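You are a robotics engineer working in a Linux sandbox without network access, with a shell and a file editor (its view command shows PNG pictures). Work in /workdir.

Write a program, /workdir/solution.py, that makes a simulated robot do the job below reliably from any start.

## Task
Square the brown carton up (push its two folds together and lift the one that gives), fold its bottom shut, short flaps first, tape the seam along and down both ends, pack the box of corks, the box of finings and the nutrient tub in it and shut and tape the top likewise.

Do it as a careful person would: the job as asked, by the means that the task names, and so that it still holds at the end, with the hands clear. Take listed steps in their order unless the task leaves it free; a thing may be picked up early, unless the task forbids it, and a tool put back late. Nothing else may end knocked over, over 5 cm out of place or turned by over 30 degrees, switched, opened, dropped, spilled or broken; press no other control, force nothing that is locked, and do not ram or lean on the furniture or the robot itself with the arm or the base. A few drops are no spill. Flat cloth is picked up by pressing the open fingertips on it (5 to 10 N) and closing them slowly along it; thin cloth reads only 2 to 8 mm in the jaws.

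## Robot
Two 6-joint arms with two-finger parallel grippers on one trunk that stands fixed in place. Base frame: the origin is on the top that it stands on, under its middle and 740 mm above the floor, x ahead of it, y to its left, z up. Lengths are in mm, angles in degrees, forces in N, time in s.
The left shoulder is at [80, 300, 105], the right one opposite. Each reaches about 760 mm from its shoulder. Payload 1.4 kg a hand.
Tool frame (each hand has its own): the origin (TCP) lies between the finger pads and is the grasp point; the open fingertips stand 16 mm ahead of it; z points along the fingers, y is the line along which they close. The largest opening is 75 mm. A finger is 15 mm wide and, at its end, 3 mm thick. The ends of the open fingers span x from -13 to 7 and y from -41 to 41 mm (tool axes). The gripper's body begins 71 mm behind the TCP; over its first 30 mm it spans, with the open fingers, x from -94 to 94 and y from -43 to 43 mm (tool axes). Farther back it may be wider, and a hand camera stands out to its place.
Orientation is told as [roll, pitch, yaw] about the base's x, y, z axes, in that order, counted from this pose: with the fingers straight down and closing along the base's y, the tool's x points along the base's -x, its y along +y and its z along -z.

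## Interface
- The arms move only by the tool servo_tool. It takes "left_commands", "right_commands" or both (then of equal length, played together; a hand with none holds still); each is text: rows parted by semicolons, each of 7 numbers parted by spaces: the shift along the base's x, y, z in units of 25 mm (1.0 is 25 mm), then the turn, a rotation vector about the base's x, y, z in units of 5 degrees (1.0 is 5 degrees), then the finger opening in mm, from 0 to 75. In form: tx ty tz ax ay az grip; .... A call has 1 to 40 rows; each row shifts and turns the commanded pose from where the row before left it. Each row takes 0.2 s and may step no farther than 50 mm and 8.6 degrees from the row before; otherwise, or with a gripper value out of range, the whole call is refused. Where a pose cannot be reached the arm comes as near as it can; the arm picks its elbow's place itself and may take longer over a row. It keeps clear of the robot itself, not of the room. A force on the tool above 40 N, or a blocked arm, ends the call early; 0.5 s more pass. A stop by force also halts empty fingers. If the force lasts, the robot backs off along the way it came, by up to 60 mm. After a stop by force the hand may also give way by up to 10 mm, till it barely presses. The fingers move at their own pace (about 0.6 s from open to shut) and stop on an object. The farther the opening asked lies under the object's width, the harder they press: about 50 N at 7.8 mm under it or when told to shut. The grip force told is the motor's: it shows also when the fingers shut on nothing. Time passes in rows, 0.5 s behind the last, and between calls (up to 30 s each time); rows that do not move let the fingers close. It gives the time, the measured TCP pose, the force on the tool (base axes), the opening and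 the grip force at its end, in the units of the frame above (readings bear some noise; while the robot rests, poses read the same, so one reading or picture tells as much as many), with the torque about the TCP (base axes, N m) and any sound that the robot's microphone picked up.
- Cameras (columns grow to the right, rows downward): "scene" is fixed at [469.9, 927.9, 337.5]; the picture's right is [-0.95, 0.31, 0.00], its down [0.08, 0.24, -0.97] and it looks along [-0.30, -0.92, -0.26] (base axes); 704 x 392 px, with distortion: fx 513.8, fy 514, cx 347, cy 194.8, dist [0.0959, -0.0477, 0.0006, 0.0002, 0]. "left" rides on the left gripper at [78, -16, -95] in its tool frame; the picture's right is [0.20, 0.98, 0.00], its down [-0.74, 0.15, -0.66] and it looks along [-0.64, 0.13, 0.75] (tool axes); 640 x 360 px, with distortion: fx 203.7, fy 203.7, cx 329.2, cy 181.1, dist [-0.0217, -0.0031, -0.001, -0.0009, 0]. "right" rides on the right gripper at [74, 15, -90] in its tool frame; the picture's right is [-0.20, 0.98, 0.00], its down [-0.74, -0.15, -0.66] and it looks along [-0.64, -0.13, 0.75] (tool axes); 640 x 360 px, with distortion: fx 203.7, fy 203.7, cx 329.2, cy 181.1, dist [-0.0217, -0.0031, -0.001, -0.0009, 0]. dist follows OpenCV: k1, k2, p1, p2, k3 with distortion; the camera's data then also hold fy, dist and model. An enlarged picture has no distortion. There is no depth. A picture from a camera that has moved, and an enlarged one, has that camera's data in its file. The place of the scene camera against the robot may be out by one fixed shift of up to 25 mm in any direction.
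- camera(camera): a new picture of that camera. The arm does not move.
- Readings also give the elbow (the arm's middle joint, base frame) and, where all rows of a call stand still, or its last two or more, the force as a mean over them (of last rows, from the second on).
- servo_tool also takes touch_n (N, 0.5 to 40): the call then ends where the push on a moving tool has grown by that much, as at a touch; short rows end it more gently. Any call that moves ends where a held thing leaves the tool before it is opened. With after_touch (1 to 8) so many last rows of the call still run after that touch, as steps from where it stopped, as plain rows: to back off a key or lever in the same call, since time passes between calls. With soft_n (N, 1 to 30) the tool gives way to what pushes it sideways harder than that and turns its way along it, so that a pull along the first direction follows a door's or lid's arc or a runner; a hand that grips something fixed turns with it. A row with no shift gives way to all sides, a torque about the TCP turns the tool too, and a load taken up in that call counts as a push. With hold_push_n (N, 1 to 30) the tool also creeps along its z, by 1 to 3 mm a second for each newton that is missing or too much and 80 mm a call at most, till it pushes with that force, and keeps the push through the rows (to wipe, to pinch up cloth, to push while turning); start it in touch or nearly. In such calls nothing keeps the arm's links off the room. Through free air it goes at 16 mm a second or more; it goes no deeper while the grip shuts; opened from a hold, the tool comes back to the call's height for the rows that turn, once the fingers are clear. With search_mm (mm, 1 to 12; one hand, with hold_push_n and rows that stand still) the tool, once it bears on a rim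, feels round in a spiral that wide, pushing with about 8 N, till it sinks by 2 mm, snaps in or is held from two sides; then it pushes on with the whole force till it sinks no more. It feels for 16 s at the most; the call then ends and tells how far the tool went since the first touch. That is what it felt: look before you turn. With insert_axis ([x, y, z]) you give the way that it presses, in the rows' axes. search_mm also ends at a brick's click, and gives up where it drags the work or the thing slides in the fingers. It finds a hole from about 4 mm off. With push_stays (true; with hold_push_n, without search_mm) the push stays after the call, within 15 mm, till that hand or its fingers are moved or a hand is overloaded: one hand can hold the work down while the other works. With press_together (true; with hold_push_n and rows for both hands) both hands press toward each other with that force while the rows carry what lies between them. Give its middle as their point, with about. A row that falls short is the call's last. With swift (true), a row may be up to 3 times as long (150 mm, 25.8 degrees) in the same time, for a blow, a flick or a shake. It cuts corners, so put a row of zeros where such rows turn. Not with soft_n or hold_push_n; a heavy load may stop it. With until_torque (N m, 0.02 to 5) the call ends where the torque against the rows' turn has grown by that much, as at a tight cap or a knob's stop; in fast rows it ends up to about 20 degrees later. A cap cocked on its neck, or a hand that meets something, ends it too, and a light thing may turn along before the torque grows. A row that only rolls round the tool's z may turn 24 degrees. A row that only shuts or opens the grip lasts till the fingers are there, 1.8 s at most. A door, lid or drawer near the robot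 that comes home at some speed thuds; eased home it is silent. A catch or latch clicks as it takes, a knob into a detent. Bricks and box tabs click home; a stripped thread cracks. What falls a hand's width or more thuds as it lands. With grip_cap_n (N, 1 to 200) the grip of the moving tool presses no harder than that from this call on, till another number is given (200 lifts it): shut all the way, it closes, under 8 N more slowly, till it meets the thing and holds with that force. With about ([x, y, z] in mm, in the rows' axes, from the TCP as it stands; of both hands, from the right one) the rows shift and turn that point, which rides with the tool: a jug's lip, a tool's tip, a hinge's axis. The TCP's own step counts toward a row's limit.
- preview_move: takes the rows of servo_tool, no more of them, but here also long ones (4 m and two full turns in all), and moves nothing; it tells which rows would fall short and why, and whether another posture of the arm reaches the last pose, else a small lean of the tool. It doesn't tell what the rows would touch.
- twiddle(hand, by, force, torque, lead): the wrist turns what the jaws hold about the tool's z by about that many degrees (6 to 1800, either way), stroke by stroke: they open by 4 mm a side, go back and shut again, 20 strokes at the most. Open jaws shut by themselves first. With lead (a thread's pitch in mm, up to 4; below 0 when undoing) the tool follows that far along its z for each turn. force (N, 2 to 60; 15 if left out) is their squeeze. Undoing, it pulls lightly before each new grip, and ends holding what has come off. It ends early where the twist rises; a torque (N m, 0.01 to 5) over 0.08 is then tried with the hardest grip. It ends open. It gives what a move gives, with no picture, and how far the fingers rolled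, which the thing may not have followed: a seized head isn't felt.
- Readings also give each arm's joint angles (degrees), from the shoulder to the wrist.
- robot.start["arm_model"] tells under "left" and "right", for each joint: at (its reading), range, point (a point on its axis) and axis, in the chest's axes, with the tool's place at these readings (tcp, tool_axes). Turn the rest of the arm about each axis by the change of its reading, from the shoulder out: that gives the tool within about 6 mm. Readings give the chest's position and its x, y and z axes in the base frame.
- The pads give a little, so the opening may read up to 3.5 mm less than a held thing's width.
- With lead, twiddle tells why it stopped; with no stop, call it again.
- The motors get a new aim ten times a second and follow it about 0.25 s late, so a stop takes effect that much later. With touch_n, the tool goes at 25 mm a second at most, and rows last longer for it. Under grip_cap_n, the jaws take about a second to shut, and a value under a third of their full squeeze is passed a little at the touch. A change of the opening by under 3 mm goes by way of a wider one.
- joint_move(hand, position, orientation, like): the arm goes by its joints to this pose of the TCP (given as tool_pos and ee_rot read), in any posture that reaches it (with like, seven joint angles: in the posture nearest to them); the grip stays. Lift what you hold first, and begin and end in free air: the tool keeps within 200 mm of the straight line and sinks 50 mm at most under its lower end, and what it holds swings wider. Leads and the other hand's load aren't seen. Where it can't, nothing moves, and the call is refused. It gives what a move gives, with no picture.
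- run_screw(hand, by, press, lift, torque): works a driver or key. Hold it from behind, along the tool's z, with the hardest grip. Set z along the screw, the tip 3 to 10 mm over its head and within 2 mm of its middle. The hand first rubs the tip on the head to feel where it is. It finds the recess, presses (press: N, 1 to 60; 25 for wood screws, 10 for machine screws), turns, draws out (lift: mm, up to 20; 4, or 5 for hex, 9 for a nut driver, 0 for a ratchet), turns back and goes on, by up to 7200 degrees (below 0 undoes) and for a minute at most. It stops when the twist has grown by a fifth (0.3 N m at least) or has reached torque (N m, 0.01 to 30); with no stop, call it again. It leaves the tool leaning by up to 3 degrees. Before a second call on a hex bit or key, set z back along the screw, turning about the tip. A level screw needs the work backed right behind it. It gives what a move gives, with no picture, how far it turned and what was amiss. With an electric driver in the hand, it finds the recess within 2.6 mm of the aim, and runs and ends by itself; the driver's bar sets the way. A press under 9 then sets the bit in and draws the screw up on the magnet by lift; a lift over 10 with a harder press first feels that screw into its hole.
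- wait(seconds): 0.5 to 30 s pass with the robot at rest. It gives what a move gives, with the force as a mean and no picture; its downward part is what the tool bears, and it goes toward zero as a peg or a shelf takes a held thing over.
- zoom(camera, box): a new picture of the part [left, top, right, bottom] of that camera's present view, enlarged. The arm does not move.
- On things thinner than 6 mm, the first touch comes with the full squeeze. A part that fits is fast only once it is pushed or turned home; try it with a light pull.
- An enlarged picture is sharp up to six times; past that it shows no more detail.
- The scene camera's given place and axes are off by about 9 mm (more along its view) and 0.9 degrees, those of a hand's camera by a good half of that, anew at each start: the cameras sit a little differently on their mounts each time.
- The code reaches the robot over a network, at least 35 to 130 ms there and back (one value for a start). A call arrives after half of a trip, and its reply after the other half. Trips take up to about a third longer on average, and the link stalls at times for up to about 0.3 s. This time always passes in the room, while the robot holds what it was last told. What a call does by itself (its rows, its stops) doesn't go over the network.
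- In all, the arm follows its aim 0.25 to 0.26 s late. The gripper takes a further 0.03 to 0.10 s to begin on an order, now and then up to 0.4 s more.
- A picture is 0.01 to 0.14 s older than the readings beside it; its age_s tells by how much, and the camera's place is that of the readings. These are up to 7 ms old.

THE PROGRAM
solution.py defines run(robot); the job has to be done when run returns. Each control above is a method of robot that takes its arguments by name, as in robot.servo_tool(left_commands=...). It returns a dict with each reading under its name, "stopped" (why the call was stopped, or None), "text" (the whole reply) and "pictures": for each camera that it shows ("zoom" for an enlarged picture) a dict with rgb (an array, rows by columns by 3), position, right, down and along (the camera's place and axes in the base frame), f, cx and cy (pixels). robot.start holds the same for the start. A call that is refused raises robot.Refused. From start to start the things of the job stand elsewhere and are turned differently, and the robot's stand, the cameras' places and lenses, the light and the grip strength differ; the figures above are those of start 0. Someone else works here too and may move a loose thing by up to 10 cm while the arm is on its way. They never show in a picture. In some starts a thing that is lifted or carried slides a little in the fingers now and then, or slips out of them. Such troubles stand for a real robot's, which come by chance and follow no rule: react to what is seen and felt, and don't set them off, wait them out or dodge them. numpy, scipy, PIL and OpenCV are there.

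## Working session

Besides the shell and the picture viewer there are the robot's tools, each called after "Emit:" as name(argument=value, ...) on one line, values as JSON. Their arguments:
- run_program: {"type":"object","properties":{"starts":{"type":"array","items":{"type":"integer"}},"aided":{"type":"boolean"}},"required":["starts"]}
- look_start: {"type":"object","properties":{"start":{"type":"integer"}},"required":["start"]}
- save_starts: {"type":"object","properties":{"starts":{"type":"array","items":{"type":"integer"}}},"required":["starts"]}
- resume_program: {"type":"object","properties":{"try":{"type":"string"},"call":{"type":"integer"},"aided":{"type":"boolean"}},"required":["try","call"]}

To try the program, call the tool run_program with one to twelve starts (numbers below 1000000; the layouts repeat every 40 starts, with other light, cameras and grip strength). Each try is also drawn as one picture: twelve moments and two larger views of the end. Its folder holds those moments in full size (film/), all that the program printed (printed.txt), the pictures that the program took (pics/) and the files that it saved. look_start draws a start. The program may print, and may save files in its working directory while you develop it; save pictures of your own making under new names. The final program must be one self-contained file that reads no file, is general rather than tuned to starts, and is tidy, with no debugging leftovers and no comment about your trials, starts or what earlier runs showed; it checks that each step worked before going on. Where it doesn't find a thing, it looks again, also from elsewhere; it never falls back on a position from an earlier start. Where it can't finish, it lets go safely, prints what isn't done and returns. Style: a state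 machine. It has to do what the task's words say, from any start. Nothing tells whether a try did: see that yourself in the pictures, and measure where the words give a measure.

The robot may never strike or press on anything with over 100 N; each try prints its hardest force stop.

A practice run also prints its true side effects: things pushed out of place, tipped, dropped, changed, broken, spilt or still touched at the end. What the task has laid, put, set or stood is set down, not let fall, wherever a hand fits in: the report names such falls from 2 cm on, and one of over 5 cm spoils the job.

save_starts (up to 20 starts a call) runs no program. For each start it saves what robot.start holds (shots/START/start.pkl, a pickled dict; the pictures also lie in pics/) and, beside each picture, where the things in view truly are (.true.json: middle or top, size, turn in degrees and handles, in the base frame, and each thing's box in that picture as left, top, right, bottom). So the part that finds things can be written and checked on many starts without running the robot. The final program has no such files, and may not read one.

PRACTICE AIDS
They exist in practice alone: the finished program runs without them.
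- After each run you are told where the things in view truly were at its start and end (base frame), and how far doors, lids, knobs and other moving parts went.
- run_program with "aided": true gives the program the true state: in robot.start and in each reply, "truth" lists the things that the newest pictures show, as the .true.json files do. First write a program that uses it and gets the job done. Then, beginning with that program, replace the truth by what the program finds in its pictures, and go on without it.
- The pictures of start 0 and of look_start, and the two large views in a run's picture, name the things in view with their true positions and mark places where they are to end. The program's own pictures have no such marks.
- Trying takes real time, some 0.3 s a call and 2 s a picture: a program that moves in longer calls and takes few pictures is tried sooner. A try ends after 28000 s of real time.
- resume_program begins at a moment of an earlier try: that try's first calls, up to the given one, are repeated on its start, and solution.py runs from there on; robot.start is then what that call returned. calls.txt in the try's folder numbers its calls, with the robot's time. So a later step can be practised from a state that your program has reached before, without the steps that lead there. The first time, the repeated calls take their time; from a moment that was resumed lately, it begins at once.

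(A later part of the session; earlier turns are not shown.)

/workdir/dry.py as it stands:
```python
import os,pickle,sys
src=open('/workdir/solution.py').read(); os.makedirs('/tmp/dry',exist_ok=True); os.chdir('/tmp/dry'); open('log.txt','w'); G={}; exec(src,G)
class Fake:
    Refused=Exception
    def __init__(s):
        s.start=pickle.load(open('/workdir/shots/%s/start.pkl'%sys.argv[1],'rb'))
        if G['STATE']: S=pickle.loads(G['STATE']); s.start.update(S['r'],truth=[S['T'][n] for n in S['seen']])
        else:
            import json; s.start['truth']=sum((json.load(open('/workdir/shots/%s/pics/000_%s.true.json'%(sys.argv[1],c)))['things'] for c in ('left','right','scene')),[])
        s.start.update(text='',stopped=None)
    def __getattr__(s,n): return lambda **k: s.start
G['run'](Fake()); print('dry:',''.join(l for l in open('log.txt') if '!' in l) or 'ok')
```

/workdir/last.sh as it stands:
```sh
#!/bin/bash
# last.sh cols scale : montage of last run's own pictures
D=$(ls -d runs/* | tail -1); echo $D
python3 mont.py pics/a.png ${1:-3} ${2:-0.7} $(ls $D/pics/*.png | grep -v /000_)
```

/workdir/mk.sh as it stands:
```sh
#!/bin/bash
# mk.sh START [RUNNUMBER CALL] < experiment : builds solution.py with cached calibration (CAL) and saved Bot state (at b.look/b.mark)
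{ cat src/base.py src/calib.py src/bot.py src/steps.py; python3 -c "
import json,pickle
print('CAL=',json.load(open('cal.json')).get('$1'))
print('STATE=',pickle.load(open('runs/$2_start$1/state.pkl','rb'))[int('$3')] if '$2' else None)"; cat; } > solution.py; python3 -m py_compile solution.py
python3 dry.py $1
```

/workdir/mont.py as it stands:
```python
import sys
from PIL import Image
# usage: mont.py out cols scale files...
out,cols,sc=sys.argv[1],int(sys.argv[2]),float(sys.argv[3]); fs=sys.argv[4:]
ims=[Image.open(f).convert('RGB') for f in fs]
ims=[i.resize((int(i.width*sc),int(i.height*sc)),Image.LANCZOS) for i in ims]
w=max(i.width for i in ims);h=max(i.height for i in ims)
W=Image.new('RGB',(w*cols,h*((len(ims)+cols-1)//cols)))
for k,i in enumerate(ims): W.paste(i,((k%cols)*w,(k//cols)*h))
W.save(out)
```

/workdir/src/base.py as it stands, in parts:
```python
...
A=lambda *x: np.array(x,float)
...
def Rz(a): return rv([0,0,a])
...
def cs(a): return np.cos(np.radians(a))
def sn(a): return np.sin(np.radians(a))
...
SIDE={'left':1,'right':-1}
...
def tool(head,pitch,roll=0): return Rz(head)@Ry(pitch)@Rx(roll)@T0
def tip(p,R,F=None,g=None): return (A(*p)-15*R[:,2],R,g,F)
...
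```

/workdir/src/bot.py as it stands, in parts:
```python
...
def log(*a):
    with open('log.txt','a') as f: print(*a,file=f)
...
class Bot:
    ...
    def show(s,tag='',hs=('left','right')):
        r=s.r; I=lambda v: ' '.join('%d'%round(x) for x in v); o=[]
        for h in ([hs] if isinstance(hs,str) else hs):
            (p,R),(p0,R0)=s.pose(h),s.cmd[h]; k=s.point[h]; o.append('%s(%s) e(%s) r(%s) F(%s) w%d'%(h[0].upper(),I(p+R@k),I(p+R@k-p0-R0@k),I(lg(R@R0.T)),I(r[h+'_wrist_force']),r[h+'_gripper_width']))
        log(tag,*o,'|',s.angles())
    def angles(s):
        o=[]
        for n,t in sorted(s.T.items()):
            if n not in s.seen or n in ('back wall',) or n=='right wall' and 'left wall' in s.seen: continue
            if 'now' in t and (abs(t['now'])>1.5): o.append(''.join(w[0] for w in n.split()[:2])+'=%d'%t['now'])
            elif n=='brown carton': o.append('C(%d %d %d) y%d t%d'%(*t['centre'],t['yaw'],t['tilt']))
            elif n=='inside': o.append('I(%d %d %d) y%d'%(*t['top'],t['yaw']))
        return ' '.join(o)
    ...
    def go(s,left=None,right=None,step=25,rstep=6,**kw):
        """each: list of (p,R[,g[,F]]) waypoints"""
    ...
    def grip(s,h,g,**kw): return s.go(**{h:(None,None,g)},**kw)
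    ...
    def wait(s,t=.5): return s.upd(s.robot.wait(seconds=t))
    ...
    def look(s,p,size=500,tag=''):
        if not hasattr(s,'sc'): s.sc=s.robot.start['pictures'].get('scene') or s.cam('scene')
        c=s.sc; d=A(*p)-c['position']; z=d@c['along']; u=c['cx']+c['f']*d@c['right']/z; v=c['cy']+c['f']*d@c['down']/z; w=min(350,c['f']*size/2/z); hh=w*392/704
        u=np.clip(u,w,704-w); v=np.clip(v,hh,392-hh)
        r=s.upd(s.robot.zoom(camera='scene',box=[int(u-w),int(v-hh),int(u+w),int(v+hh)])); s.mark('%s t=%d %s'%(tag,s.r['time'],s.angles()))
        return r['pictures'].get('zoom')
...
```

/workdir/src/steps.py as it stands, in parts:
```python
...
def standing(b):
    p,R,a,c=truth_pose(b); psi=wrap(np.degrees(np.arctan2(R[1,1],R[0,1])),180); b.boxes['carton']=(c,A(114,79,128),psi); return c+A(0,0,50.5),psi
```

```bash
cd /workdir && D=$(./last.sh 2 0.8); cut -c1-230 $D/log.txt
```

```text
pinch L(306 101 235) e(-3 1 -5) r(1 1 0) F(0 -1 3) w2 | C(322 104 138) y-175 t90 lw=87
turned L(393 29 237) e(1 0 -5) r(1 1 0) F(-4 1 -4) w2 | C(395 8 141) y106 t91 I(321 -12 185) y106 lw=87
== call 77  t=161 C(397 8 139) y105 t90 I(323 -13 183) y105 lw=86
[321.8  -8.8 189.2] -74.65058078689623
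 L(287 107 248) e(-2 0 -3) r(0 1 0) F(-1 1 -2) w0 R(349 -123 249) e(-3 2 -2) r(-1 1 -2) F(2 -2 2) w0 | C(397 9 139) y105 t90 I(323 -12 183) y105 lb=1 lw=86
 L(292 94 247) e(-3 4 -1) r(1 1 1) F(-2 4 -1) w0 R(349 -109 247) e(1 -2 0) r(-1 0 -3) F(2 -2 3) w0 | C(399 9 138) y105 t90 I(325 -11 183) y105 lb=13 lw=86 rb=13
 L(296 74 239) e(-3 4 3) r(0 0 1) F(-4 4 -1) w0 R(346 -89 238) e(3 -1 2) r(-1 -1 -3) F(0 -3 3) w0 | C(400 9 138) y105 t90 ft=2 I(326 -11 183) y105 lb=33 lw=86 rb=32
 L(302 53 217) e(-3 3 5) r(0 0 1) F(-3 4 0) w0 R(342 -68 216) e(5 1 4) r(0 -1 -3) F(1 -3 6) w0 | C(401 9 138) y105 t90 ft=2 I(327 -11 183) y105 lb=64 lw=86 rb=63
 L(306 46 193) e(-1 0 6) r(0 0 0) F(-3 3 0) w0 R(341 -61 190) e(5 2 3) r(0 -2 -3) F(0 -2 5) w0 | C(401 10 138) y105 t90 ft=2 I(327 -9 183) y105 lb=92 lw=87 rb=90
 L(306 46 173) e(2 -7 9) r(-2 -1 -1) F(0 0 4) w0 R(339 -59 169) e(1 11 5) r(2 -1 -1) F(1 0 4) w0 | C(401 10 138) y105 t90 ft=2 I(327 -10 183) y105 lb=113 lw=87 rb=110
 L(309 48 160) e(6 -12 8) r(-3 -2 -1) F(-1 0 1) w0 R(339 -64 153) e(-1 14 1) r(2 -1 -1) F(-3 1 0) w0 | C(401 10 138) y105 t90 ft=2 I(327 -10 183) y105 lb=127 lw=87 rb=122
 L(307 53 151) e(6 -13 7) r(-3 -2 -1) F(0 -1 3) w0 R(339 -68 145) e(-2 16 1) r(2 0 -1) F(-1 2 2) w0 | C(401 10 138) y105 t90 ft=2 I(327 -10 183) y105 lb=134 lw=87 rb=132
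== call 87  t=175 C(401 10 138) y105 t90 ft=2 I(327 -10 183) y105 lb=134 lw=87 rb=132
 L(307 54 150) e(6 -12 6) r(-3 -2 -1) F(1 -1 3) w0 R(340 -69 145) e(-2 14 1) r(2 0 -1) F(0 3 2) w0 | C(401 10 138) y105 t90 ft=2 I(327 -10 183) y105 lb=135 lw=87 rb=133
== call 90  t=182 C(401 10 139) y105 t90 ft=2 I(327 -9 183) y105 lb=79 lw=87 rb=77
later L(284 120 281) e(-2 1 0) r(0 0 0) F(0 -1 1) w0 R(356 -133 279) e(0 3 -2) r(-1 1 -2) F(-1 0 -1) w0 | C(401 10 139) y105 t90 ft=2 I(327 -9 183) y105 lb=79 lw=87 rb=77
== call 92 
```

View /workdir/pics/a.png

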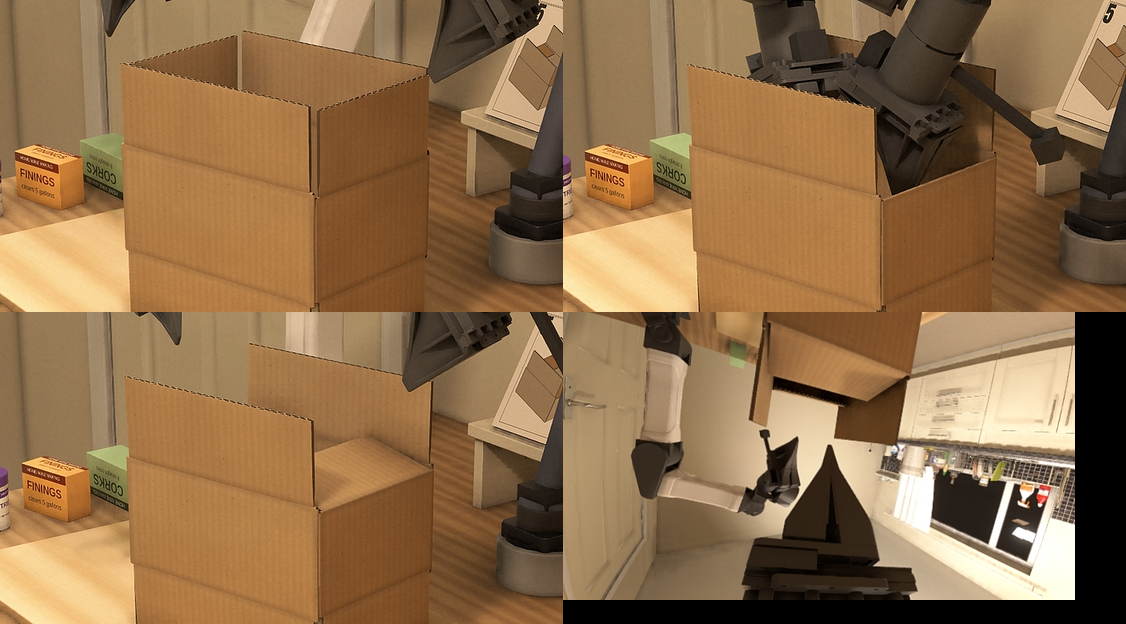

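```bash
cd /workdir
./mk.sh 11 026 92 <<'E'
def main(b):
    C,psi=standing(b)
    P=lambda C,psi,*v: C+Rz(psi)@A(*v)
    b.go(right=(A(330,-230,270),tool(55,35),60),left=(P(C,psi,-50,77,110),tool(psi,22),50))
    b.go(left=(P(C,psi,-20,77,60),tool(psi,30)),step=12,hold=1); b.grip('left',0); b.show('pinch','left')
    C1,p1=A(335,50,188.9),10
    b.go(left=[(P(C+(C1-C)*t,psi+(p1-psi)*t,-20,77,62),tool(psi+(p1-psi)*t,30)) for t in np.linspace(0,1,9)],step=12,rstep=4,hold=1); b.show('turned','left')
    b.grip('left',40); b.go(left=(P(C1,p1,-40,77,105),tool(p1,18)))
    b.go(left=(P(C1,p1,0,150,100),tool(p1-60,20),0)); b.look(C1,500)
    C,psi=standing(b)
    if abs(psi-p1)>40: C,psi=C1,p1
    log(C,psi); Q=Rz(psi)
    def both(y,z,f=0): return dict(left=tip(P(C,psi,40,y+8,z),tool(psi-70,22),A(0,0,-f)),right=tip(P(C,psi,60,-y-21,z),tool(psi+45,35),A(0,0,-f)))
    b.go(**both(100,60))
    for y,z in ((78,60),(60,56),(45,45),(33,25),(30,6)):
        b.go(**both(y,z),step=8,hold=1); b.show('')
    b.go(**both(30,6,4)); b.show('press'); b.look(C,500); b.wait(2)
    RR=tool(psi+45,35)
    b.go(right=[tip(P(C,psi,60,-51,20),RR),tip(P(C,psi,65,0,24),RR),tip(P(C,psi,65,0,8),RR),tip(P(C,psi,65,0,6),RR,A(0,0,-7))],step=8,hold=1); b.show('hold'); b.look(C,500)
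    b.go(left=[tip(P(C,psi,40,42,20),tool(psi-70,22)),tip(P(C,psi,20,130,40),tool(psi-70,22))],step=12); b.show('alone'); b.look(C,500)
E
```

```text
dry: NEAR! -5 [13, 29, 21] [array([361., 106., 201.]), array([392.,  51., 204.])]
NEAR! -4 [0, 29, 21] [array([325., 194., 235.]), array([392.,  51., 204.])]
```

```bash
cd /workdir && sed -n '/^def main/,$p' solution.py | sed 's/P(C,psi,40,y+8,z),tool(psi-70,22)/P(C,psi,30,y+12,z),tool(psi-60,18)/; s/P(C,psi,40,42,20),tool(psi-70,22)/P(C,psi,30,46,20),tool(psi-60,18)/' > /tmp/m.py && ./mk.sh 11 026 92 < /tmp/m.py
```

```text
dry: NEAR! -2 [13, 26, 21] [array([348., 107., 200.]), array([392.,  51., 204.])]
NEAR! -2 [0, 26, 21] [array([325., 194., 235.]), array([392.,  51., 204.])]
```

Emit:
resume_program(try="026_start11", call=92, aided=true)

```text
start 11: the program ran to its end; ended at 223 s after 21 calls; force stops 0; side effects: parcel back bottom is still touched; parcel front bottom is still touched; picture: runs/027_start11/film.png
truly, at the start (base frame, mm): brown carton middle [348.0, -25.0, 14.0], turned 89.0 degrees; box of corks middle [232.0, -215.0, 37.0], turned -86.0 degrees; brown carton inside top [392.0, -26.0, 91.0], turned 89.0 degrees; box of finings middle [322.0, -229.0, 40.0], turned 103.0 degrees; nutrient tub middle [421.0, -181.0, 44.0], turned -148.0 degrees; red tape gun middle [329.0, 363.0, 41.0], turned -176.0 degrees; brown carton right bottom flap middle [435.0, 159.0, 16.0], turned to -0.0 degrees (shut 90.0, open 0.0); brown carton right wall middle [350.0, 160.0, 16.0], turned to 2.0 degrees (shut 90.0, open 0.0); brown carton back wall middle [350.0, 125.0, 23.0], turned to 178.0 degrees (shut 90.0, open 0.0); brown carton back bottom flap middle [438.0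, 124.0, 23.0], turned to 0.0 degrees (shut 90.0, open 0.0); brown carton back top flap middle [261.0, 126.0, 23.0], turned to 0.0 degrees (shut 90.0, open 0.0); brown carton left bottom flap middle [432.0, -61.0, 20.0], turned to 0.0 degrees (shut 90.0, open 0.0); brown carton left wall middle [347.0, -60.0, 20.0], turned to 2.0 degrees (shut 90.0, open 0.0); packing board middle [329.0, 50.0, 6.0], turned 89.0 degrees; brown carton left top flap middle [262.0, -59.0, 20.0], turned to 0.0 degrees (shut 90.0, open 0.0); brown carton front bottom flap middle [436.0, -26.0, 14.0], turned to 0.0 degrees (shut 90.0, open 0.0)
truly, at the end (base frame, mm): brown carton middle [291.0, 171.0, 141.0], turned -152.0 degrees; box of corks middle [222.0, -473.0, 25.0], turned -88.0 degrees; brown carton inside top [326.0, 102.0, 184.0], turned -152.0 degrees; box of finings middle [308.0, -479.0, 28.0], turned 104.0 degrees; nutrient tub middle [394.0, -480.0, 32.0], turned -148.0 degrees; brown carton front bottom flap middle [292.0, 168.0, 229.0], turned to 3.7 degrees (shut 90.0, open 0.0); brown carton back bottom flap middle [359.0, 42.0, 226.0], turned to 13.6 degrees (shut 90.0, open 0.0); brown carton back wall middle [362.0, 35.0, 138.0], turned to 89.9 degrees (shut 90.0, open 0.0); brown carton left bottom flap middle [393.0, 136.0, 194.0], turned to 79.1 degrees (shut 90.0, open 0.0); brown carton left wall middle [426.0, 154.0, 140.0], turned to 90.1 degrees (shut 90.0, open 0.0); brown carton right bottom flap middle [261.0, 68.0, 195.0], turned to 77.5 degrees (shut 90.0, open 0.0); brown carton back top flap middle [363.0, 34.0, 50.0], turned to -3.5 degrees (shut 90.0, open 0.0); brown carton front top flap middle [292.0, 169.0, 52.0], turned to 5.3 degrees (shut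 90.0, open 0.0); brown carton right wall middle [227.0, 51.0, 140.0], turned to 90.1 degrees (shut 90.0, open 0.0); brown carton left top flap middle [425.0, 156.0, 55.0], turned to 0.0 degrees (shut 90.0, open 0.0); packing board middle [329.0, 50.0, 6.0], turned 89.0 degrees
truly, parts that move: brown carton right bottom flap turns from 90 (shut) to 0 (open) degrees: -0 at the start, -0 to 133.4 on the way, 77.5 at the end; brown carton right wall turns from 90 (shut) to 0 (open) degrees: 2 at the start, 2 to 90.1 on the way, 90.1 at the end; brown carton back wall turns from 90 (shut) to 0 (open) degrees: 178 at the start, 89.9 to 178 on the way, 89.9 at the end; brown carton back bottom flap turns from 90 (shut) to 0 (open) degrees: 0 at the start, -1.5 to 16.9 on the way, 13.6 at the end; brown carton back top flap turns from 90 (shut) to 0 (open) degrees: 0 at the start, -3.5 to 3.8 on the way, -3.5 at the end; brown carton left bottom flap turns from 90 (shut) to 0 (open) degrees: 0 at the start, 0 to 135.9 on the way, 79.1 at the end; brown carton left wall turns from 90 (shut) to 0 (open) degrees: 2 at the start, 2 to 90.1 on the way, 90.1 at the end; brown carton left top flap turns from 90 (shut) to 0 (open) degrees: 0 at the start, 0 to 0 on the way, 0 at the end
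```

```bash
cd /workdir && D=$(./last.sh 2 0.8); cut -c1-230 $D/log.txt
```

```text
pinch L(398 22 245) e(0 0 2) r(0 -1 0) F(-1 2 0) w2 | C(400 10 139) y105 t90 lb=79 lw=87 rb=77
turned L(313 119 247) e(1 -5 2) r(-1 0 0) F(1 3 -1) w2 | C(323 121 139) y-170 t89 I(337 46 185) y-170 lb=79 lw=87 rb=77
== call 100  t=203 C(323 120 139) y-170 t90 I(337 45 183) y-170 lb=79 lw=87 rb=77
[333.7  44.  189.1] 10.40169631504773
 L(344 140 248) e(-1 0 -2) r(0 1 0) F(-1 2 -1) w0 R(407 -42 247) e(-2 2 -4) r(0 1 -2) F(-3 -2 -3) w59 | C(320 129 139) y-168 t90 I(336 54 183) y-168 lb=79 lw=87 rb=77
 L(352 130 248) e(3 7 2) r(1 0 2) F(-1 5 2) w0 R(411 -34 248) e(5 -7 2) r(-1 0 -4) F(0 -5 0) w59 | bb=7 bt=1 C(324 131 140) y-170 t90 fb=9 I(338 55 185) y-170 lb=79 lw=89 rb=77
 L(363 124 248) e(11 17 13) r(1 -3 5) F(-3 8 3) w0 R(418 -30 245) e(15 -18 9) r(-1 -2 -7) F(2 -7 6) w59 | bb=11 bt=3 C(332 131 142) y-171 t90 fb=13 I(346 55 187) y-171 lb=79 lw=89 rb=77
 L(381 124 247) e(28 29 32) r(0 -8 9) F(-2 12 7) w0 R(435 -27 248) e(34 -27 32) r(0 -7 -10) F(1 -12 10) w58 | bb=12 bt=3 C(343 131 150) y-171 t90 fb=14 I(360 56 194) y-171 lb=79 lw=89 rb=77
 L(391 130 234) e(38 37 38) r(1 -10 12) F(-2 15 6) w0 R(443 -24 248) e(42 -27 52) r(2 -10 -11) F(0 -12 11) w58 | bb=14 bt=3 C(348 131 153) y-171 t90 fb=13 I(367 57 197) y-171 lb=79 lw=90 rb=77
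press L(378 134 188) e(24 41 -9) r(5 -2 12) F(-5 12 7) w0 R(441 -31 233) e(40 -33 36) r(0 -9 -12) F(2 -13 12) w58 | bb=14 bt=1 C(336 118 143) y-164 t90 fb=2 I(359 45 188) y-164 lb=79 lw=90 rb=78
== call 108  t=213 bb=14 C(334 112 140) y-161 t90 fb=2 I(360 40 185) y-161 lb=79 lw=90 rb=78
NEAR! -2 [13, 26, 21] [array([346., 102., 200.]), array([391.,  46., 204.])]
hold L(370 137 181) e(16 44 -15) r(5 1 12) F(-8 18 9) w0 R(441 -18 227) e(45 -72 31) r(-6 -7 -16) F(3 -23 18) w57 | bb=16 C(332 118 138) y-159 t90 fb=2 ft=7 I(360 47 183) y-159 lb=80 lw=90 rb=79
== call 111  t=220 bb=16 C(332 118 138) y-159 t90 fb=2 ft=7 I(360 47 183) y-159 lb=80 lw=90 rb=79
NEAR! -2 [0, 26, 21] [array([323., 187., 235.]), array([391.,  46., 204.])]
alone L(328 193 209) e(-1 16 -21) r(3 4 5) F(-4 4 -5) w0 R(418 27 193) e(22 -27 -4) r(-3 -1 -10) F(4 -7 7) w59 | bb=13 bt=-3 C(291 171 141) y-153 t91 fb=3 ft=5 I(327 102 184) y-153 lb=79 lw=90 rb=77
== call 113  t=222 bb=13 bt=-3 C(291 171 141) y-152 t91 fb=3 ft=5 I(327 102 184) y-152 lb=79 lw=90 rb=77
```

View /workdir/pics/a.png

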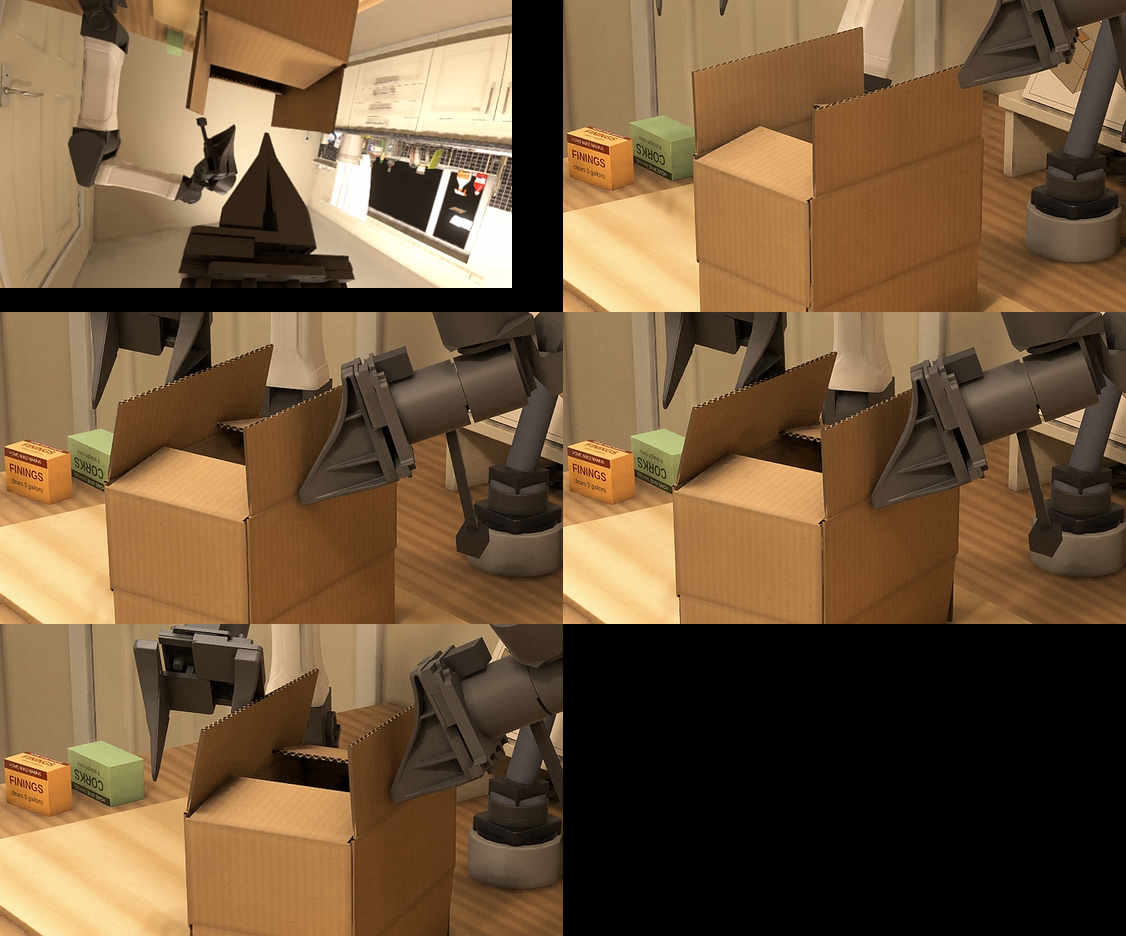

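```bash
cd /workdir
./mk.sh 11 026 77 <<'E'
def main(b):
    C,psi=A(325,-8,189),-75
    P=lambda C,psi,*v: C+Rz(psi)@A(*v)
    def both(x,z,pt): return dict(left=tip(P(C,psi,-x,0,z),tool(psi+10,pt)),right=tip(P(C,psi,x,0,z),tool(psi+180-25,pt)))
    def run(*v,**k):
        w=[both(*x) for x in v]; b.go(**{h:[x[h] for x in w] for h in SIDE},**k); log(b.r['time'],b.angles())
    run((140,62,40),(118,60,40),(100,56,42),(80,45,45),(65,20,48),(62,-5,50),(66,-28,55),step=10,hold=1)
    for t in (0,3,10,30,30):
        if t: run((66,-28,55),step=15); b.wait(t); log('dwell',t,b.angles())
        run((75,20,48),(100,60,42),step=15,hold=3)
    for t in (3,30):
        run((66,-28,55),(82,-48,60),step=15); b.wait(t); b.show('dwell')
        run((66,-20,55),(90,50,42),step=15,hold=3)
    run((66,-28,55),(82,-48,62),(100,-50,66),step=15); b.wait(3); b.show('dwell'); b.look(C,400)
    run((66,-20,55),(90,50,42),step=15,hold=3); b.wait(30); b.look(C,400)
E
```

```text
dry: ok
```

Emit:
resume_program(try="026_start11", call=77, aided=true)

```text
start 11: the program ran to its end; ended at 351 s after 26 calls; force stops 0; side effects: none; picture: runs/028_start11/film.png
truly, at the start (base frame, mm): brown carton middle [348.0, -25.0, 14.0], turned 89.0 degrees; box of corks middle [232.0, -215.0, 37.0], turned -86.0 degrees; brown carton inside top [392.0, -26.0, 91.0], turned 89.0 degrees; box of finings middle [322.0, -229.0, 40.0], turned 103.0 degrees; nutrient tub middle [421.0, -181.0, 44.0], turned -148.0 degrees; red tape gun middle [329.0, 363.0, 41.0], turned -176.0 degrees; brown carton right bottom flap middle [435.0, 159.0, 16.0], turned to -0.0 degrees (shut 90.0, open 0.0); brown carton right wall middle [350.0, 160.0, 16.0], turned to 2.0 degrees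 (shut 90.0, open 0.0); brown carton back wall middle [350.0, 125.0, 23.0], turned to 178.0 degrees (shut 90.0, open 0.0); brown carton back bottom flap middle [438.0, 124.0, 23.0], turned to 0.0 degrees (shut 90.0, open 0.0); brown carton back top flap middle [261.0, 126.0, 23.0], turned to 0.0 degrees (shut 90.0, open 0.0); brown carton left bottom flap middle [432.0, -61.0, 20.0], turned to 0.0 degrees (shut 90.0, open 0.0); brown carton left wall middle [347.0, -60.0, 20.0], turned to 2.0 degrees (shut 90.0, open 0.0); packing board middle [329.0, 50.0, 6.0], turned 89.0 degrees; brown carton left top flap middle [262.0, -59.0, 20.0], turned to 0.0 degrees (shut 90.0, open 0.0); brown carton front bottom flap middle [436.0, -26.0, 14.0], turned to 0.0 degrees (shut 90.0, open 0.0)
truly, at the end (base frame, mm): brown carton middle [403.0, 8.0, 139.0], turned 105.0 degrees; box of corks middle [222.0, -473.0, 25.0], turned -88.0 degrees; brown carton inside top [329.0, -12.0, 183.0], turned 105.0 degrees; box of finings middle [308.0, -479.0, 28.0], turned 104.0 degrees; nutrient tub middle [394.0, -480.0, 32.0], turned -148.0 degrees; brown carton left bottom flap middle [348.0, -80.0, 185.0], turned to 90.3 degrees (shut 90.0, open 0.0); brown carton right bottom flap middle [308.0, 62.0, 186.0], turned to 89.6 degrees (shut 90.0, open 0.0); brown carton left wall middle [356.0, -117.0, 139.0], turned to 87.5 degrees (shut 90.0, open 0.0); brown carton right wall middle [300.0, 99.0, 139.0], turned to 87.5 degrees (shut 90.0, open 0.0); brown carton back bottom flap middle [252.0, -26.0, 227.0], turned to -1.3 degrees (shut 90.0, open 0.0); brown carton front bottom flap middle [404.0, 8.0, 227.0], turned to -1.3 degrees (shut 90.0, open 0.0); brown carton back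 wall middle [253.0, -25.0, 139.0], turned to 92.5 degrees (shut 90.0, open 0.0); brown carton left top flap middle [356.0, -117.0, 54.0], turned to 0.0 degrees (shut 90.0, open 0.0); brown carton right top flap middle [300.0, 99.0, 54.0], turned to -0.0 degrees (shut 90.0, open 0.0); brown carton back top flap middle [253.0, -25.0, 50.0], turned to -0.2 degrees (shut 90.0, open 0.0); brown carton front top flap middle [403.0, 7.0, 50.0], turned to 1.1 degrees (shut 90.0, open 0.0)
truly, parts that move: brown carton right bottom flap turns from 90 (shut) to 0 (open) degrees: -0 at the start, -0 to 148.5 on the way, 89.6 at the end; brown carton right wall turns from 90 (shut) to 0 (open) degrees: 2 at the start, 2 to 88.1 on the way, 87.5 at the end; brown carton back wall turns from 90 (shut) to 0 (open) degrees: 178 at the start, 91.9 to 178 on the way, 92.5 at the end; brown carton back bottom flap turns from 90 (shut) to 0 (open) degrees: 0 at the start, -1.5 to 0 on the way, -1.3 at the end; brown carton back top flap turns from 90 (shut) to 0 (open) degrees: 0 at the start, -0.8 to 0.2 on the way, -0.2 at the end; brown carton left bottom flap turns from 90 (shut) to 0 (open) degrees: 0 at the start, 0 to 150.4 on the way, 90.3 at the end; brown carton left wall turns from 90 (shut) to 0 (open) degrees: 2 at the start, 2 to 88.1 on the way, 87.5 at the end; brown carton left top flap turns from 90 (shut) to 0 (open) degrees: 0 at the start, 0 to 0 on the way, 0 at the end
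```

```bash
cd /workdir && D=$(./last.sh 2 0.8); cut -c1-230 $D/log.txt | sed 's/C(.*) y1[0-9]* lb/lb/'
```

```text
168.3 lb=111 lw=87 rb=110
171.1 lb=57 lw=87 rb=55
173.1 lb=113 lw=87 rb=109
dwell 3 lb=113 lw=87 rb=110
179.6 lb=65 lw=87 rb=63
181.6 lb=114 lw=87 rb=110
dwell 10 lb=114 lw=87 rb=111
195.0 lb=68 lw=87 rb=66
197.1 lb=114 lw=87 rb=111
dwell 30 lb=116 lw=87 rb=113
230.5 lb=69 lw=87 rb=67
232.6 lb=114 lw=87 rb=111
dwell 30 lb=116 lw=87 rb=112
266.0 lb=69 lw=87 rb=67
268.6 lb=135 lw=88 rb=134
dwell L(311 60 155) e(8 -12 11) r(-3 -3 -1) F(0 -2 4) w0 R(345 -77 145) e(-1 12 2) r(2 0 -1) F(0 3 2) w0 | lb=137 lw=88 rb=135
275.1 lb=80 lw=88 rb=79
277.3 lb=138 lw=87 rb=137
dwell L(309 65 151) e(6 -8 7) r(-2 -2 -1) F(0 -2 2) w0 R(346 -80 143) e(0 8 -1) r(1 0 -2) F(0 1 2) w0 | lb=142 lw=87 rb=143
310.7 lb=86 lw=87 rb=86
313.4 lb=148 lw=87 rb=148
dwell L(308 72 152) e(9 -18 10) r(-4 -3 -1) F(-1 -3 -1) w0 R(348 -90 145) e(-2 15 4) r(2 0 -1) F(-5 1 -2) w0 | lb=150 lw=87 rb=148
== call 100  t=317 lb=150 lw=87 rb=148
319.9 lb=90 lw=87 rb=89
== call 103  t=350 lb=90 lw=87 rb=89
```

```bash
cd /workdir
./mk.sh 11 028 103 < /tmp/m.py
```

```text
dry: NEAR! -2 [13, 26, 21] [array([348., 107., 200.]), array([392.,  51., 204.])]
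NEAR! -2 [0, 26, 21] [array([325., 194., 235.]), array([392.,  51., 204.])]
```

Emit:
resume_program(try="028_start11", call=103, aided=true)

```text
start 11: the program ran to its end; ended at 387 s after 21 calls; force stops 0; side effects: parcel front bottom is still touched; picture: runs/029_start11/film.png
truly, at the start (base frame, mm): brown carton middle [348.0, -25.0, 14.0], turned 89.0 degrees; box of corks middle [232.0, -215.0, 37.0], turned -86.0 degrees; brown carton inside top [392.0, -26.0, 91.0], turned 89.0 degrees; box of finings middle [322.0, -229.0, 40.0], turned 103.0 degrees; nutrient tub middle [421.0, -181.0, 44.0], turned -148.0 degrees; red tape gun middle [329.0, 363.0, 41.0], turned -176.0 degrees; brown carton right bottom flap middle [435.0, 159.0, 16.0], turned to -0.0 degrees (shut 90.0, open 0.0); brown carton right wall middle [350.0, 160.0, 16.0], turned to 2.0 degrees (shut 90.0, open 0.0); brown carton back wall middle [350.0, 125.0, 23.0], turned to 178.0 degrees (shut 90.0, open 0.0); brown carton back bottom flap middle [438.0, 124.0, 23.0], turned to 0.0 degrees (shut 90.0, open 0.0); brown carton back top flap middle [261.0, 126.0, 23.0], turned to 0.0 degrees (shut 90.0, open 0.0); brown carton left bottom flap middle [432.0, -61.0, 20.0], turned to 0.0 degrees (shut 90.0, open 0.0); brown carton left wall middle [347.0, -60.0, 20.0], turned to 2.0 degrees (shut 90.0, open 0.0); packing board middle [329.0, 50.0, 6.0], turned 89.0 degrees; brown carton left top flap middle [262.0, -59.0, 20.0], turned to 0.0 degrees (shut 90.0, open 0.0); brown carton front bottom flap middle [436.0, -26.0, 14.0], turned to 0.0 degrees (shut 90.0, open 0.0)
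truly, at the end (base frame, mm): brown carton middle [282.0, 248.0, 138.0], turned -151.0 degrees; box of corks middle [222.0, -473.0, 25.0], turned -88.0 degrees; brown carton inside top [318.0, 183.0, 187.0], turned -151.0 degrees; box of finings middle [308.0, -479.0, 28.0], turned 104.0 degrees; nutrient tub middle [394.0, -480.0, 32.0], turned -148.0 degrees; brown carton front bottom flap middle [295.0, 225.0, 214.0], turned to 51.2 degrees (shut 90.0, open 0.0); brown carton back bottom flap middle [346.0, 120.0, 235.0], turned to 8.9 degrees (shut 90.0, open 0.0); brown carton left bottom flap middle [379.0, 219.0, 189.0], turned to 90.1 degrees (shut 90.0, open 0.0); brown carton back wall middle [351.0, 111.0, 147.0], turned to 92.6 degrees (shut 90.0, open 0.0); brown carton right bottom flap middle [252.0, 144.0, 190.0], turned to 89.7 degrees (shut 90.0, open 0.0); brown carton back top flap middle [354.0, 105.0, 58.0], turned to -1.5 degrees (shut 90.0, open 0.0); brown carton left wall middle [414.0, 233.0, 143.0], turned to 87.4 degrees (shut 90.0, open 0.0); brown carton right wall middle [219.0, 125.0, 143.0], turned to 87.4 degrees (shut 90.0, open 0.0); packing board middle [329.0, 50.0, 6.0], turned 89.0 degrees; brown carton front top flap middle [285.0, 242.0, 50.0], turned to 2.2 degrees (shut 90.0, open 0.0); brown carton right top flap middle [221.0, 121.0, 58.0], turned to -0.0 degrees (shut 90.0, open 0.0)
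truly, parts that move: brown carton right bottom flap turns from 90 (shut) to 0 (open) degrees: -0 at the start, -0 to 148.5 on the way, 89.7 at the end; brown carton right wall turns from 90 (shut) to 0 (open) degrees: 2 at the start, 2 to 88.1 on the way, 87.4 at the end; brown carton back wall turns from 90 (shut) to 0 (open) degrees: 178 at the start, 91.9 to 178 on the way, 92.6 at the end; brown carton back bottom flap turns from 90 (shut) to 0 (open) degrees: 0 at the start, -1.5 to 23.7 on the way, 8.9 at the end; brown carton back top flap turns from 90 (shut) to 0 (open) degrees: 0 at the start, -2.1 to 1.3 on the way, -1.5 at the end; brown carton left bottom flap turns from 90 (shut) to 0 (open) degrees: 0 at the start, 0 to 150.4 on the way, 90.1 at the end; brown carton left wall turns from 90 (shut) to 0 (open) degrees: 2 at the start, 2 to 88.1 on the way, 87.4 at the end; brown carton left top flap turns from 90 (shut) to 0 (open) degrees: 0 at the start, 0 to 0 on the way, 0 at the end
```

```bash
cd /workdir && D=$(./last.sh 3 0.6); cut -c1-230 $D/log.txt
```

```text
pinch L(401 20 244) e(1 0 1) r(0 0 0) F(-2 0 -1) w2 | C(403 8 139) y105 t90 lb=90 lw=87 rb=89
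turned L(312 121 246) e(0 -3 1) r(-1 0 0) F(0 2 -2) w2 | C(323 125 139) y-170 t90 lb=90 lw=87 rb=89
== call 111  t=366 C(323 124 139) y-170 t90 lb=90 lw=87 rb=89
[333.2  48.  189.2] 10.366421006010455
 L(344 144 250) e(-1 0 -1) r(0 1 0) F(0 1 1) w0 R(407 -39 247) e(-2 2 -4) r(0 1 -2) F(-3 -2 -2) w59 | C(320 132 139) y-168 t90 I(337 57 183) y-168 lb=90 lw=87 rb=89
 L(351 132 249) e(3 6 3) r(0 -1 2) F(-1 5 2) w0 R(409 -32 245) e(4 -9 -1) r(-1 0 -4) F(-1 -6 -1) w59 | bb=6 C(324 133 140) y-168 t90 fb=10 lb=90 lw=87 rb=89
 L(360 123 249) e(9 11 14) r(0 -3 3) F(-2 8 4) w0 R(413 -22 245) e(10 -14 9) r(-1 -1 -5) F(1 -6 6) w59 | bb=15 C(328 133 143) y-168 t90 fb=18 lb=90 lw=87 rb=89
 L(359 105 233) e(6 5 18) r(-1 -3 2) F(-2 6 5) w0 R(418 -14 228) e(17 -17 12) r(-1 -3 -6) F(1 -6 4) w59 | bb=23 C(326 137 138) y-168 t90 fb=46 ft=2 lb=90 lw=87 rb=89
 L(365 98 226) e(12 1 30) r(-2 -6 1) F(0 3 5) w0 R(418 -7 212) e(18 -13 15) r(0 -3 -6) F(2 -5 5) w59 | bb=17 bt=-1 C(323 152 137) y-167 t89 fb=64 ft=13 I(341 78 182) y-167 lb=90 lw=87 rb=89
press L(360 99 201) e(6 2 5) r(0 -1 1) F(0 0 5) w0 R(411 -7 188) e(11 -13 -9) r(-2 1 -6) F(1 -4 5) w59 | bb=9 bt=-1 C(319 161 137) y-166 t89 fb=84 ft=12 I(338 87 182) y-166 lb=90 lw=87 rb=89
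== call 119  t=377 bb=9 bt=-1 C(317 162 138) y-165 t90 fb=87 ft=2 I(336 88 183) y-165 lb=90 lw=87 rb=89
NEAR! -2 [13, 26, 21] [array([346., 106., 200.]), array([390.,  50., 204.])]
hold L(352 102 184) e(-2 5 -12) r(1 2 1) F(0 2 5) w0 R(390 38 166) e(-6 -20 -31) r(-5 5 -5) F(2 -2 4) w59 | bb=13 bt=-1 C(296 203 138) y-156 t90 fb=89 ft=2 I(328 133 183) y-156 lb=90 lw=87 rb=89
== call 122  t=383 bb=13 bt=-1 C(296 203 138) y-156 t90 fb=89 ft=2 I(328 133 183) y-156 lb=90 lw=87 rb=89
NEAR! -2 [0, 26, 21] [array([323., 191., 235.]), array([390.,  50., 204.])]
alone L(334 183 237) e(6 1 7) r(0 -2 1) F(-1 -1 -1) w0 R(378 39 153) e(-18 -19 -44) r(-7 8 -4) F(-1 0 2) w59 | bb=8 C(282 248 138) y-151 t87 fb=51 ft=2 I(318 183 187) y-151 lb=90 lw=87 rb=89
== call 124  t=386 bb=8 C(282 248 138) y-151 t87 fb=51 ft=2 I(318 183 187) y-151 lb=90 lw=87 rb=89
```

View /workdir/pics/a.png

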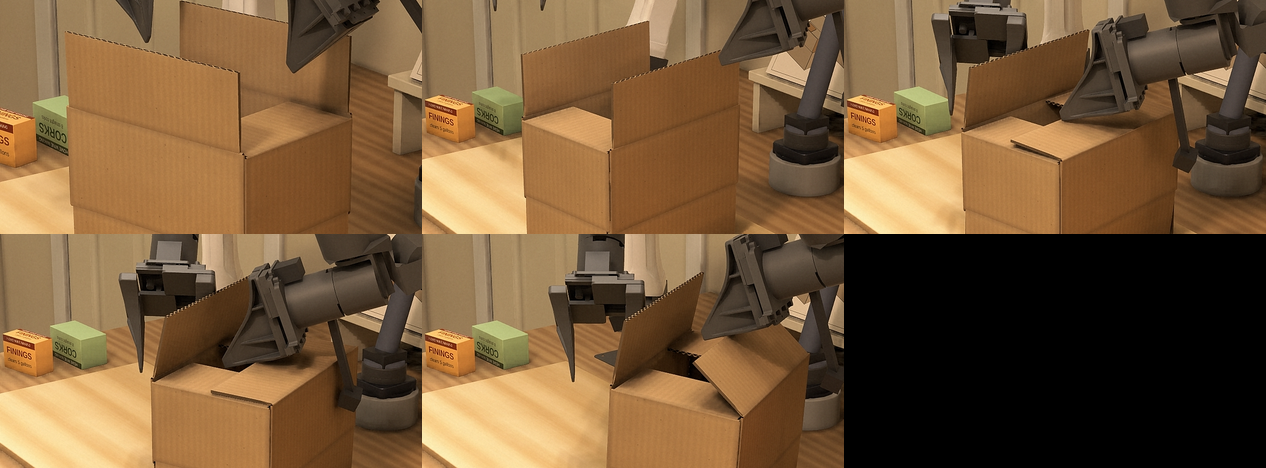

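```bash
cd /workdir && ./mk.sh 11 029 111 <<'E'
def main(b):
    P=lambda C,psi,*v: C+Rz(psi)@A(*v)
    C,psi=A(335,48,189.2),10.4; Q=Rz(psi); RR=tool(psi+45,33); RL=tool(psi-55,20)
    def both(a,f,out=0,r=64):
        y=75-r*sn(a)+4*cs(a)+out; z=r*cs(a)+8*sn(a)
        return dict(left=tip(P(C,psi,30,y+3,z),RL,Q@A(0,-cs(a),-sn(a))*f),right=tip(P(C,psi,55,-y-26,z),RR,Q@A(0,cs(a),-sn(a))*f))
    b.go(**both(0,0,25)); b.point['right']=A(0,31,12)
    for a in (0,10,20,30,40,50,60,75,88):
        b.go(**both(a,min(1+a*.3,4+.03*a)),step=8,hold=1); b.show('%d'%a)
    b.go(**both(90,9)); b.show('press'); b.look(C,500); b.wait(2)
    b.go(left=tip(P(C,psi,15,45,8),RL,A(0,0,-9)),step=8,hold=1); b.show('back')
    b.point['right']=A(0,0,12)
    b.go(right=[tip(P(C,psi,60,-45,18),RR),tip(P(C,psi,65,0,22),RR,A(0,0,-2)),tip(P(C,psi,65,0,8),RR,A(0,0,-4)),tip(P(C,psi,65,0,8),RR,A(0,0,-14))],step=8,hold=1); b.show('hold'); b.look(C,500)
    b.go(left=[tip(P(C,psi,15,48,20),RL),tip(P(C,psi,10,130,40),RL)],step=12); b.show('alone'); b.look(C,500)
E
```

```text
dry: NEAR! 2 [1, 29, 21] [array([352.,  77., 205.]), array([389.,  11., 208.])]
NEAR! 2 [0, 29, 21] [array([352.,  77., 202.]), array([389.,  11., 205.])]
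NEAR! 0 [10, 26, 21] [array([332., 105., 202.]), array([392.,  49., 205.])]
NEAR! 0 [0, 26, 21] [array([311., 188., 234.]), array([392.,  49., 205.])]
```

Emit:
resume_program(try="029_start11", call=111, aided=true)

```text
start 11: the program ran to its end; ended at 393 s after 18 calls; force stops 0; side effects: parcel back is still touched; parcel back bottom is still touched; parcel front bottom is still touched; picture: runs/030_start11/film.png
truly, at the start (base frame, mm): brown carton middle [348.0, -25.0, 14.0], turned 89.0 degrees; box of corks middle [232.0, -215.0, 37.0], turned -86.0 degrees; brown carton inside top [392.0, -26.0, 91.0], turned 89.0 degrees; box of finings middle [322.0, -229.0, 40.0], turned 103.0 degrees; nutrient tub middle [421.0, -181.0, 44.0], turned -148.0 degrees; red tape gun middle [329.0, 363.0, 41.0], turned -176.0 degrees; brown carton right bottom flap middle [435.0, 159.0, 16.0], turned to -0.0 degrees (shut 90.0, open 0.0); brown carton right wall middle [350.0, 160.0, 16.0], turned to 2.0 degrees (shut 90.0, open 0.0); brown carton back wall middle [350.0, 125.0, 23.0], turned to 178.0 degrees (shut 90.0, open 0.0); brown carton back bottom flap middle [438.0, 124.0, 23.0], turned to 0.0 degrees (shut 90.0, open 0.0); brown carton back top flap middle [261.0, 126.0, 23.0], turned to 0.0 degrees (shut 90.0, open 0.0); brown carton left bottom flap middle [432.0, -61.0, 20.0], turned to 0.0 degrees (shut 90.0, open 0.0); brown carton left wall middle [347.0, -60.0, 20.0], turned to 2.0 degrees (shut 90.0, open 0.0); packing board middle [329.0, 50.0, 6.0], turned 89.0 degrees; brown carton left top flap middle [262.0, -59.0, 20.0], turned to 0.0 degrees (shut 90.0, open 0.0); brown carton front bottom flap middle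 [436.0, -26.0, 14.0], turned to 0.0 degrees (shut 90.0, open 0.0)
truly, at the end (base frame, mm): brown carton middle [324.0, 128.0, 138.0], turned -170.0 degrees; box of corks middle [222.0, -473.0, 25.0], turned -88.0 degrees; brown carton inside top [338.0, 52.0, 183.0], turned -170.0 degrees; box of finings middle [308.0, -479.0, 28.0], turned 104.0 degrees; nutrient tub middle [394.0, -480.0, 32.0], turned -148.0 degrees; brown carton left bottom flap middle [407.0, 67.0, 185.0], turned to 90.2 degrees (shut 90.0, open 0.0); brown carton back bottom flap middle [338.0, 13.0, 189.0], turned to 89.5 degrees (shut 90.0, open 0.0); brown carton front bottom flap middle [331.0, 90.0, 189.0], turned to 90.3 degrees (shut 90.0, open 0.0); brown carton left wall middle [444.0, 72.0, 138.0], turned to 87.4 degrees (shut 90.0, open 0.0); brown carton back wall middle [345.0, -24.0, 138.0], turned to 92.6 degrees (shut 90.0, open 0.0); brown carton right bottom flap middle [262.0, 37.0, 185.0], turned to 90.1 degrees (shut 90.0, open 0.0); brown carton left top flap middle [444.0, 72.0, 54.0], turned to 0.0 degrees (shut 90.0, open 0.0); brown carton back top flap middle [345.0, -24.0, 50.0], turned to -0.0 degrees (shut 90.0, open 0.0); brown carton right wall middle [224.0, 32.0, 138.0], turned to 87.4 degrees (shut 90.0, open 0.0); brown carton front top flap middle [324.0, 127.0, 50.0], turned to 0.8 degrees (shut 90.0, open 0.0); packing board middle [329.0, 50.0, 6.0], turned 89.0 degrees
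truly, parts that move: brown carton right bottom flap turns from 90 (shut) to 0 (open) degrees: -0 at the start, -0 to 90.1 on the way, 90.1 at the end; brown carton right wall turns from 90 (shut) to 0 (open) degrees: 2 at the start, 2 to 87.5 on the way, 87.4 at the end; brown carton back wall turns from 90 (shut) to 0 (open) degrees: 178 at the start, 92.5 to 178 on the way, 92.6 at the end; brown carton back bottom flap turns from 90 (shut) to 0 (open) degrees: 0 at the start, -1.3 to 90.3 on the way, 89.5 at the end; brown carton back top flap turns from 90 (shut) to 0 (open) degrees: 0 at the start, -0.2 to 1 on the way, -0 at the end; brown carton left bottom flap turns from 90 (shut) to 0 (open) degrees: 0 at the start, 0 to 90.3 on the way, 90.2 at the end; brown carton left wall turns from 90 (shut) to 0 (open) degrees: 2 at the start, 2 to 87.5 on the way, 87.4 at the end; brown carton left top flap turns from 90 (shut) to 0 (open) degrees: 0 at the start, 0 to 0 on the way, 0 at the end
```

```bash
cd /workdir && D=$(./last.sh 2 0.7); cut -c1-230 $D/log.txt | sed 's/ I(.*//; s/ lb=.*//'
```

```text
0 L(345 136 253) e(-2 0 -1) r(0 1 0) F(-2 2 -3) w0 R(379 -25 255) e(-2 5 0) r(0 1 -2) F(-2 -2 -2) w59 | bb=1 C(324 128 139) y-170 t90 fb=1
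10 L(347 124 253) e(-3 -1 -2) r(0 1 0) F(-2 6 -2) w0 R(377 -14 254) e(-2 5 -2) r(0 1 -2) F(-1 -6 -2) w59 | bb=10 C(324 128 139) y-170 t90 fb=10
20 L(348 116 250) e(-3 2 -3) r(0 1 1) F(-2 8 1) w0 R(375 -7 252) e(-2 1 -1) r(0 2 -2) F(-1 -7 -1) w59 | bb=16 C(324 128 139) y-170 t90 fb=16
30 L(350 107 247) e(-3 3 -3) r(1 1 0) F(-3 7 3) w0 R(373 3 248) e(-2 0 -2) r(-1 2 -3) F(1 -6 4) w59 | bb=25 C(324 127 139) y-170 t90 fb=26
40 L(352 96 240) e(-3 1 -4) r(0 1 0) F(0 6 5) w0 R(371 13 242) e(-3 1 -3) r(-1 1 -2) F(2 -4 4) w59 | bb=37 C(324 127 138) y-170 t90 fb=39
50 L(353 88 232) e(-3 2 -5) r(0 1 0) F(-1 6 6) w0 R(370 22 233) e(-2 2 -5) r(0 2 -2) F(1 -4 6) w59 | bb=51 C(324 127 138) y-170 t90 fb=50
60 L(356 79 225) e(-3 0 -4) r(0 1 0) F(0 3 6) w0 R(368 29 223) e(-3 2 -7) r(-1 2 -2) F(1 -3 5) w59 | bb=63 C(324 127 138) y-170 t90 fb=60
75 L(354 73 204) e(-5 0 -11) r(1 2 0) F(1 1 6) w0 R(363 36 201) e(-6 2 -14) r(-1 3 -2) F(1 -1 6) w59 | bb=85 C(324 127 138) y-170 t90 fb=82
NEAR! 2 [1, 29, 21] [array([352.,  77., 205.]), array([389.,  11., 208.])]
88 L(357 70 195) e(-3 0 -6) r(0 2 0) F(0 1 7) w0 R(369 42 196) e(1 5 -5) r(0 1 -2) F(1 1 9) w59 | bb=90 C(324 127 138) y-170 t90 fb=90
NEAR! 2 [0, 29, 21] [array([352.,  77., 202.]), array([389.,  11., 205.])]
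press L(359 70 194) e(-1 1 -5) r(0 1 0) F(2 1 9) w0 R(370 43 195) e(2 5 -4) r(0 1 -2) F(1 0 10) w59 | bb=90 C(324 127 138) y-170 t90 fb=90
== call 123  t=381 bb=90 C(324 127 138) y-170 t90 fb=90
back L(338 99 193) e(-1 2 -5) r(1 1 0) F(0 -2 9) w0 R(370 43 195) e(1 6 -4) r(0 1 -2) F(0 -1 10) w59 | bb=90 C(324 127 138) y-170 t90 fb=90
NEAR! 0 [10, 26, 21] [array([332., 105., 202.]), array([392.,  49., 205.])]
hold L(338 99 193) e(-2 2 -5) r(1 1 0) F(1 -3 9) w0 R(394 56 192) e(-3 -2 -6) r(-1 2 -3) F(2 0 17) w59 | bb=89 C(324 128 138) y-170 t90 fb=90
== call 127  t=389 bb=89 C(324 128 138) y-170 t90 fb=90
NEAR! 0 [0, 26, 21] [array([311., 188., 234.]), array([392.,  49., 205.])]
alone L(321 182 234) e(1 2 4) r(0 -1 1) F(0 -1 -3) w0 R(394 56 192) e(-3 -2 -6) r(-1 2 -3) F(2 0 17) w59 | bb=89 C(324 128 138) y-170 t90 fb=90
== call 129  t=392 bb=89 C(324 128 138) y-170 t90 fb=90
```

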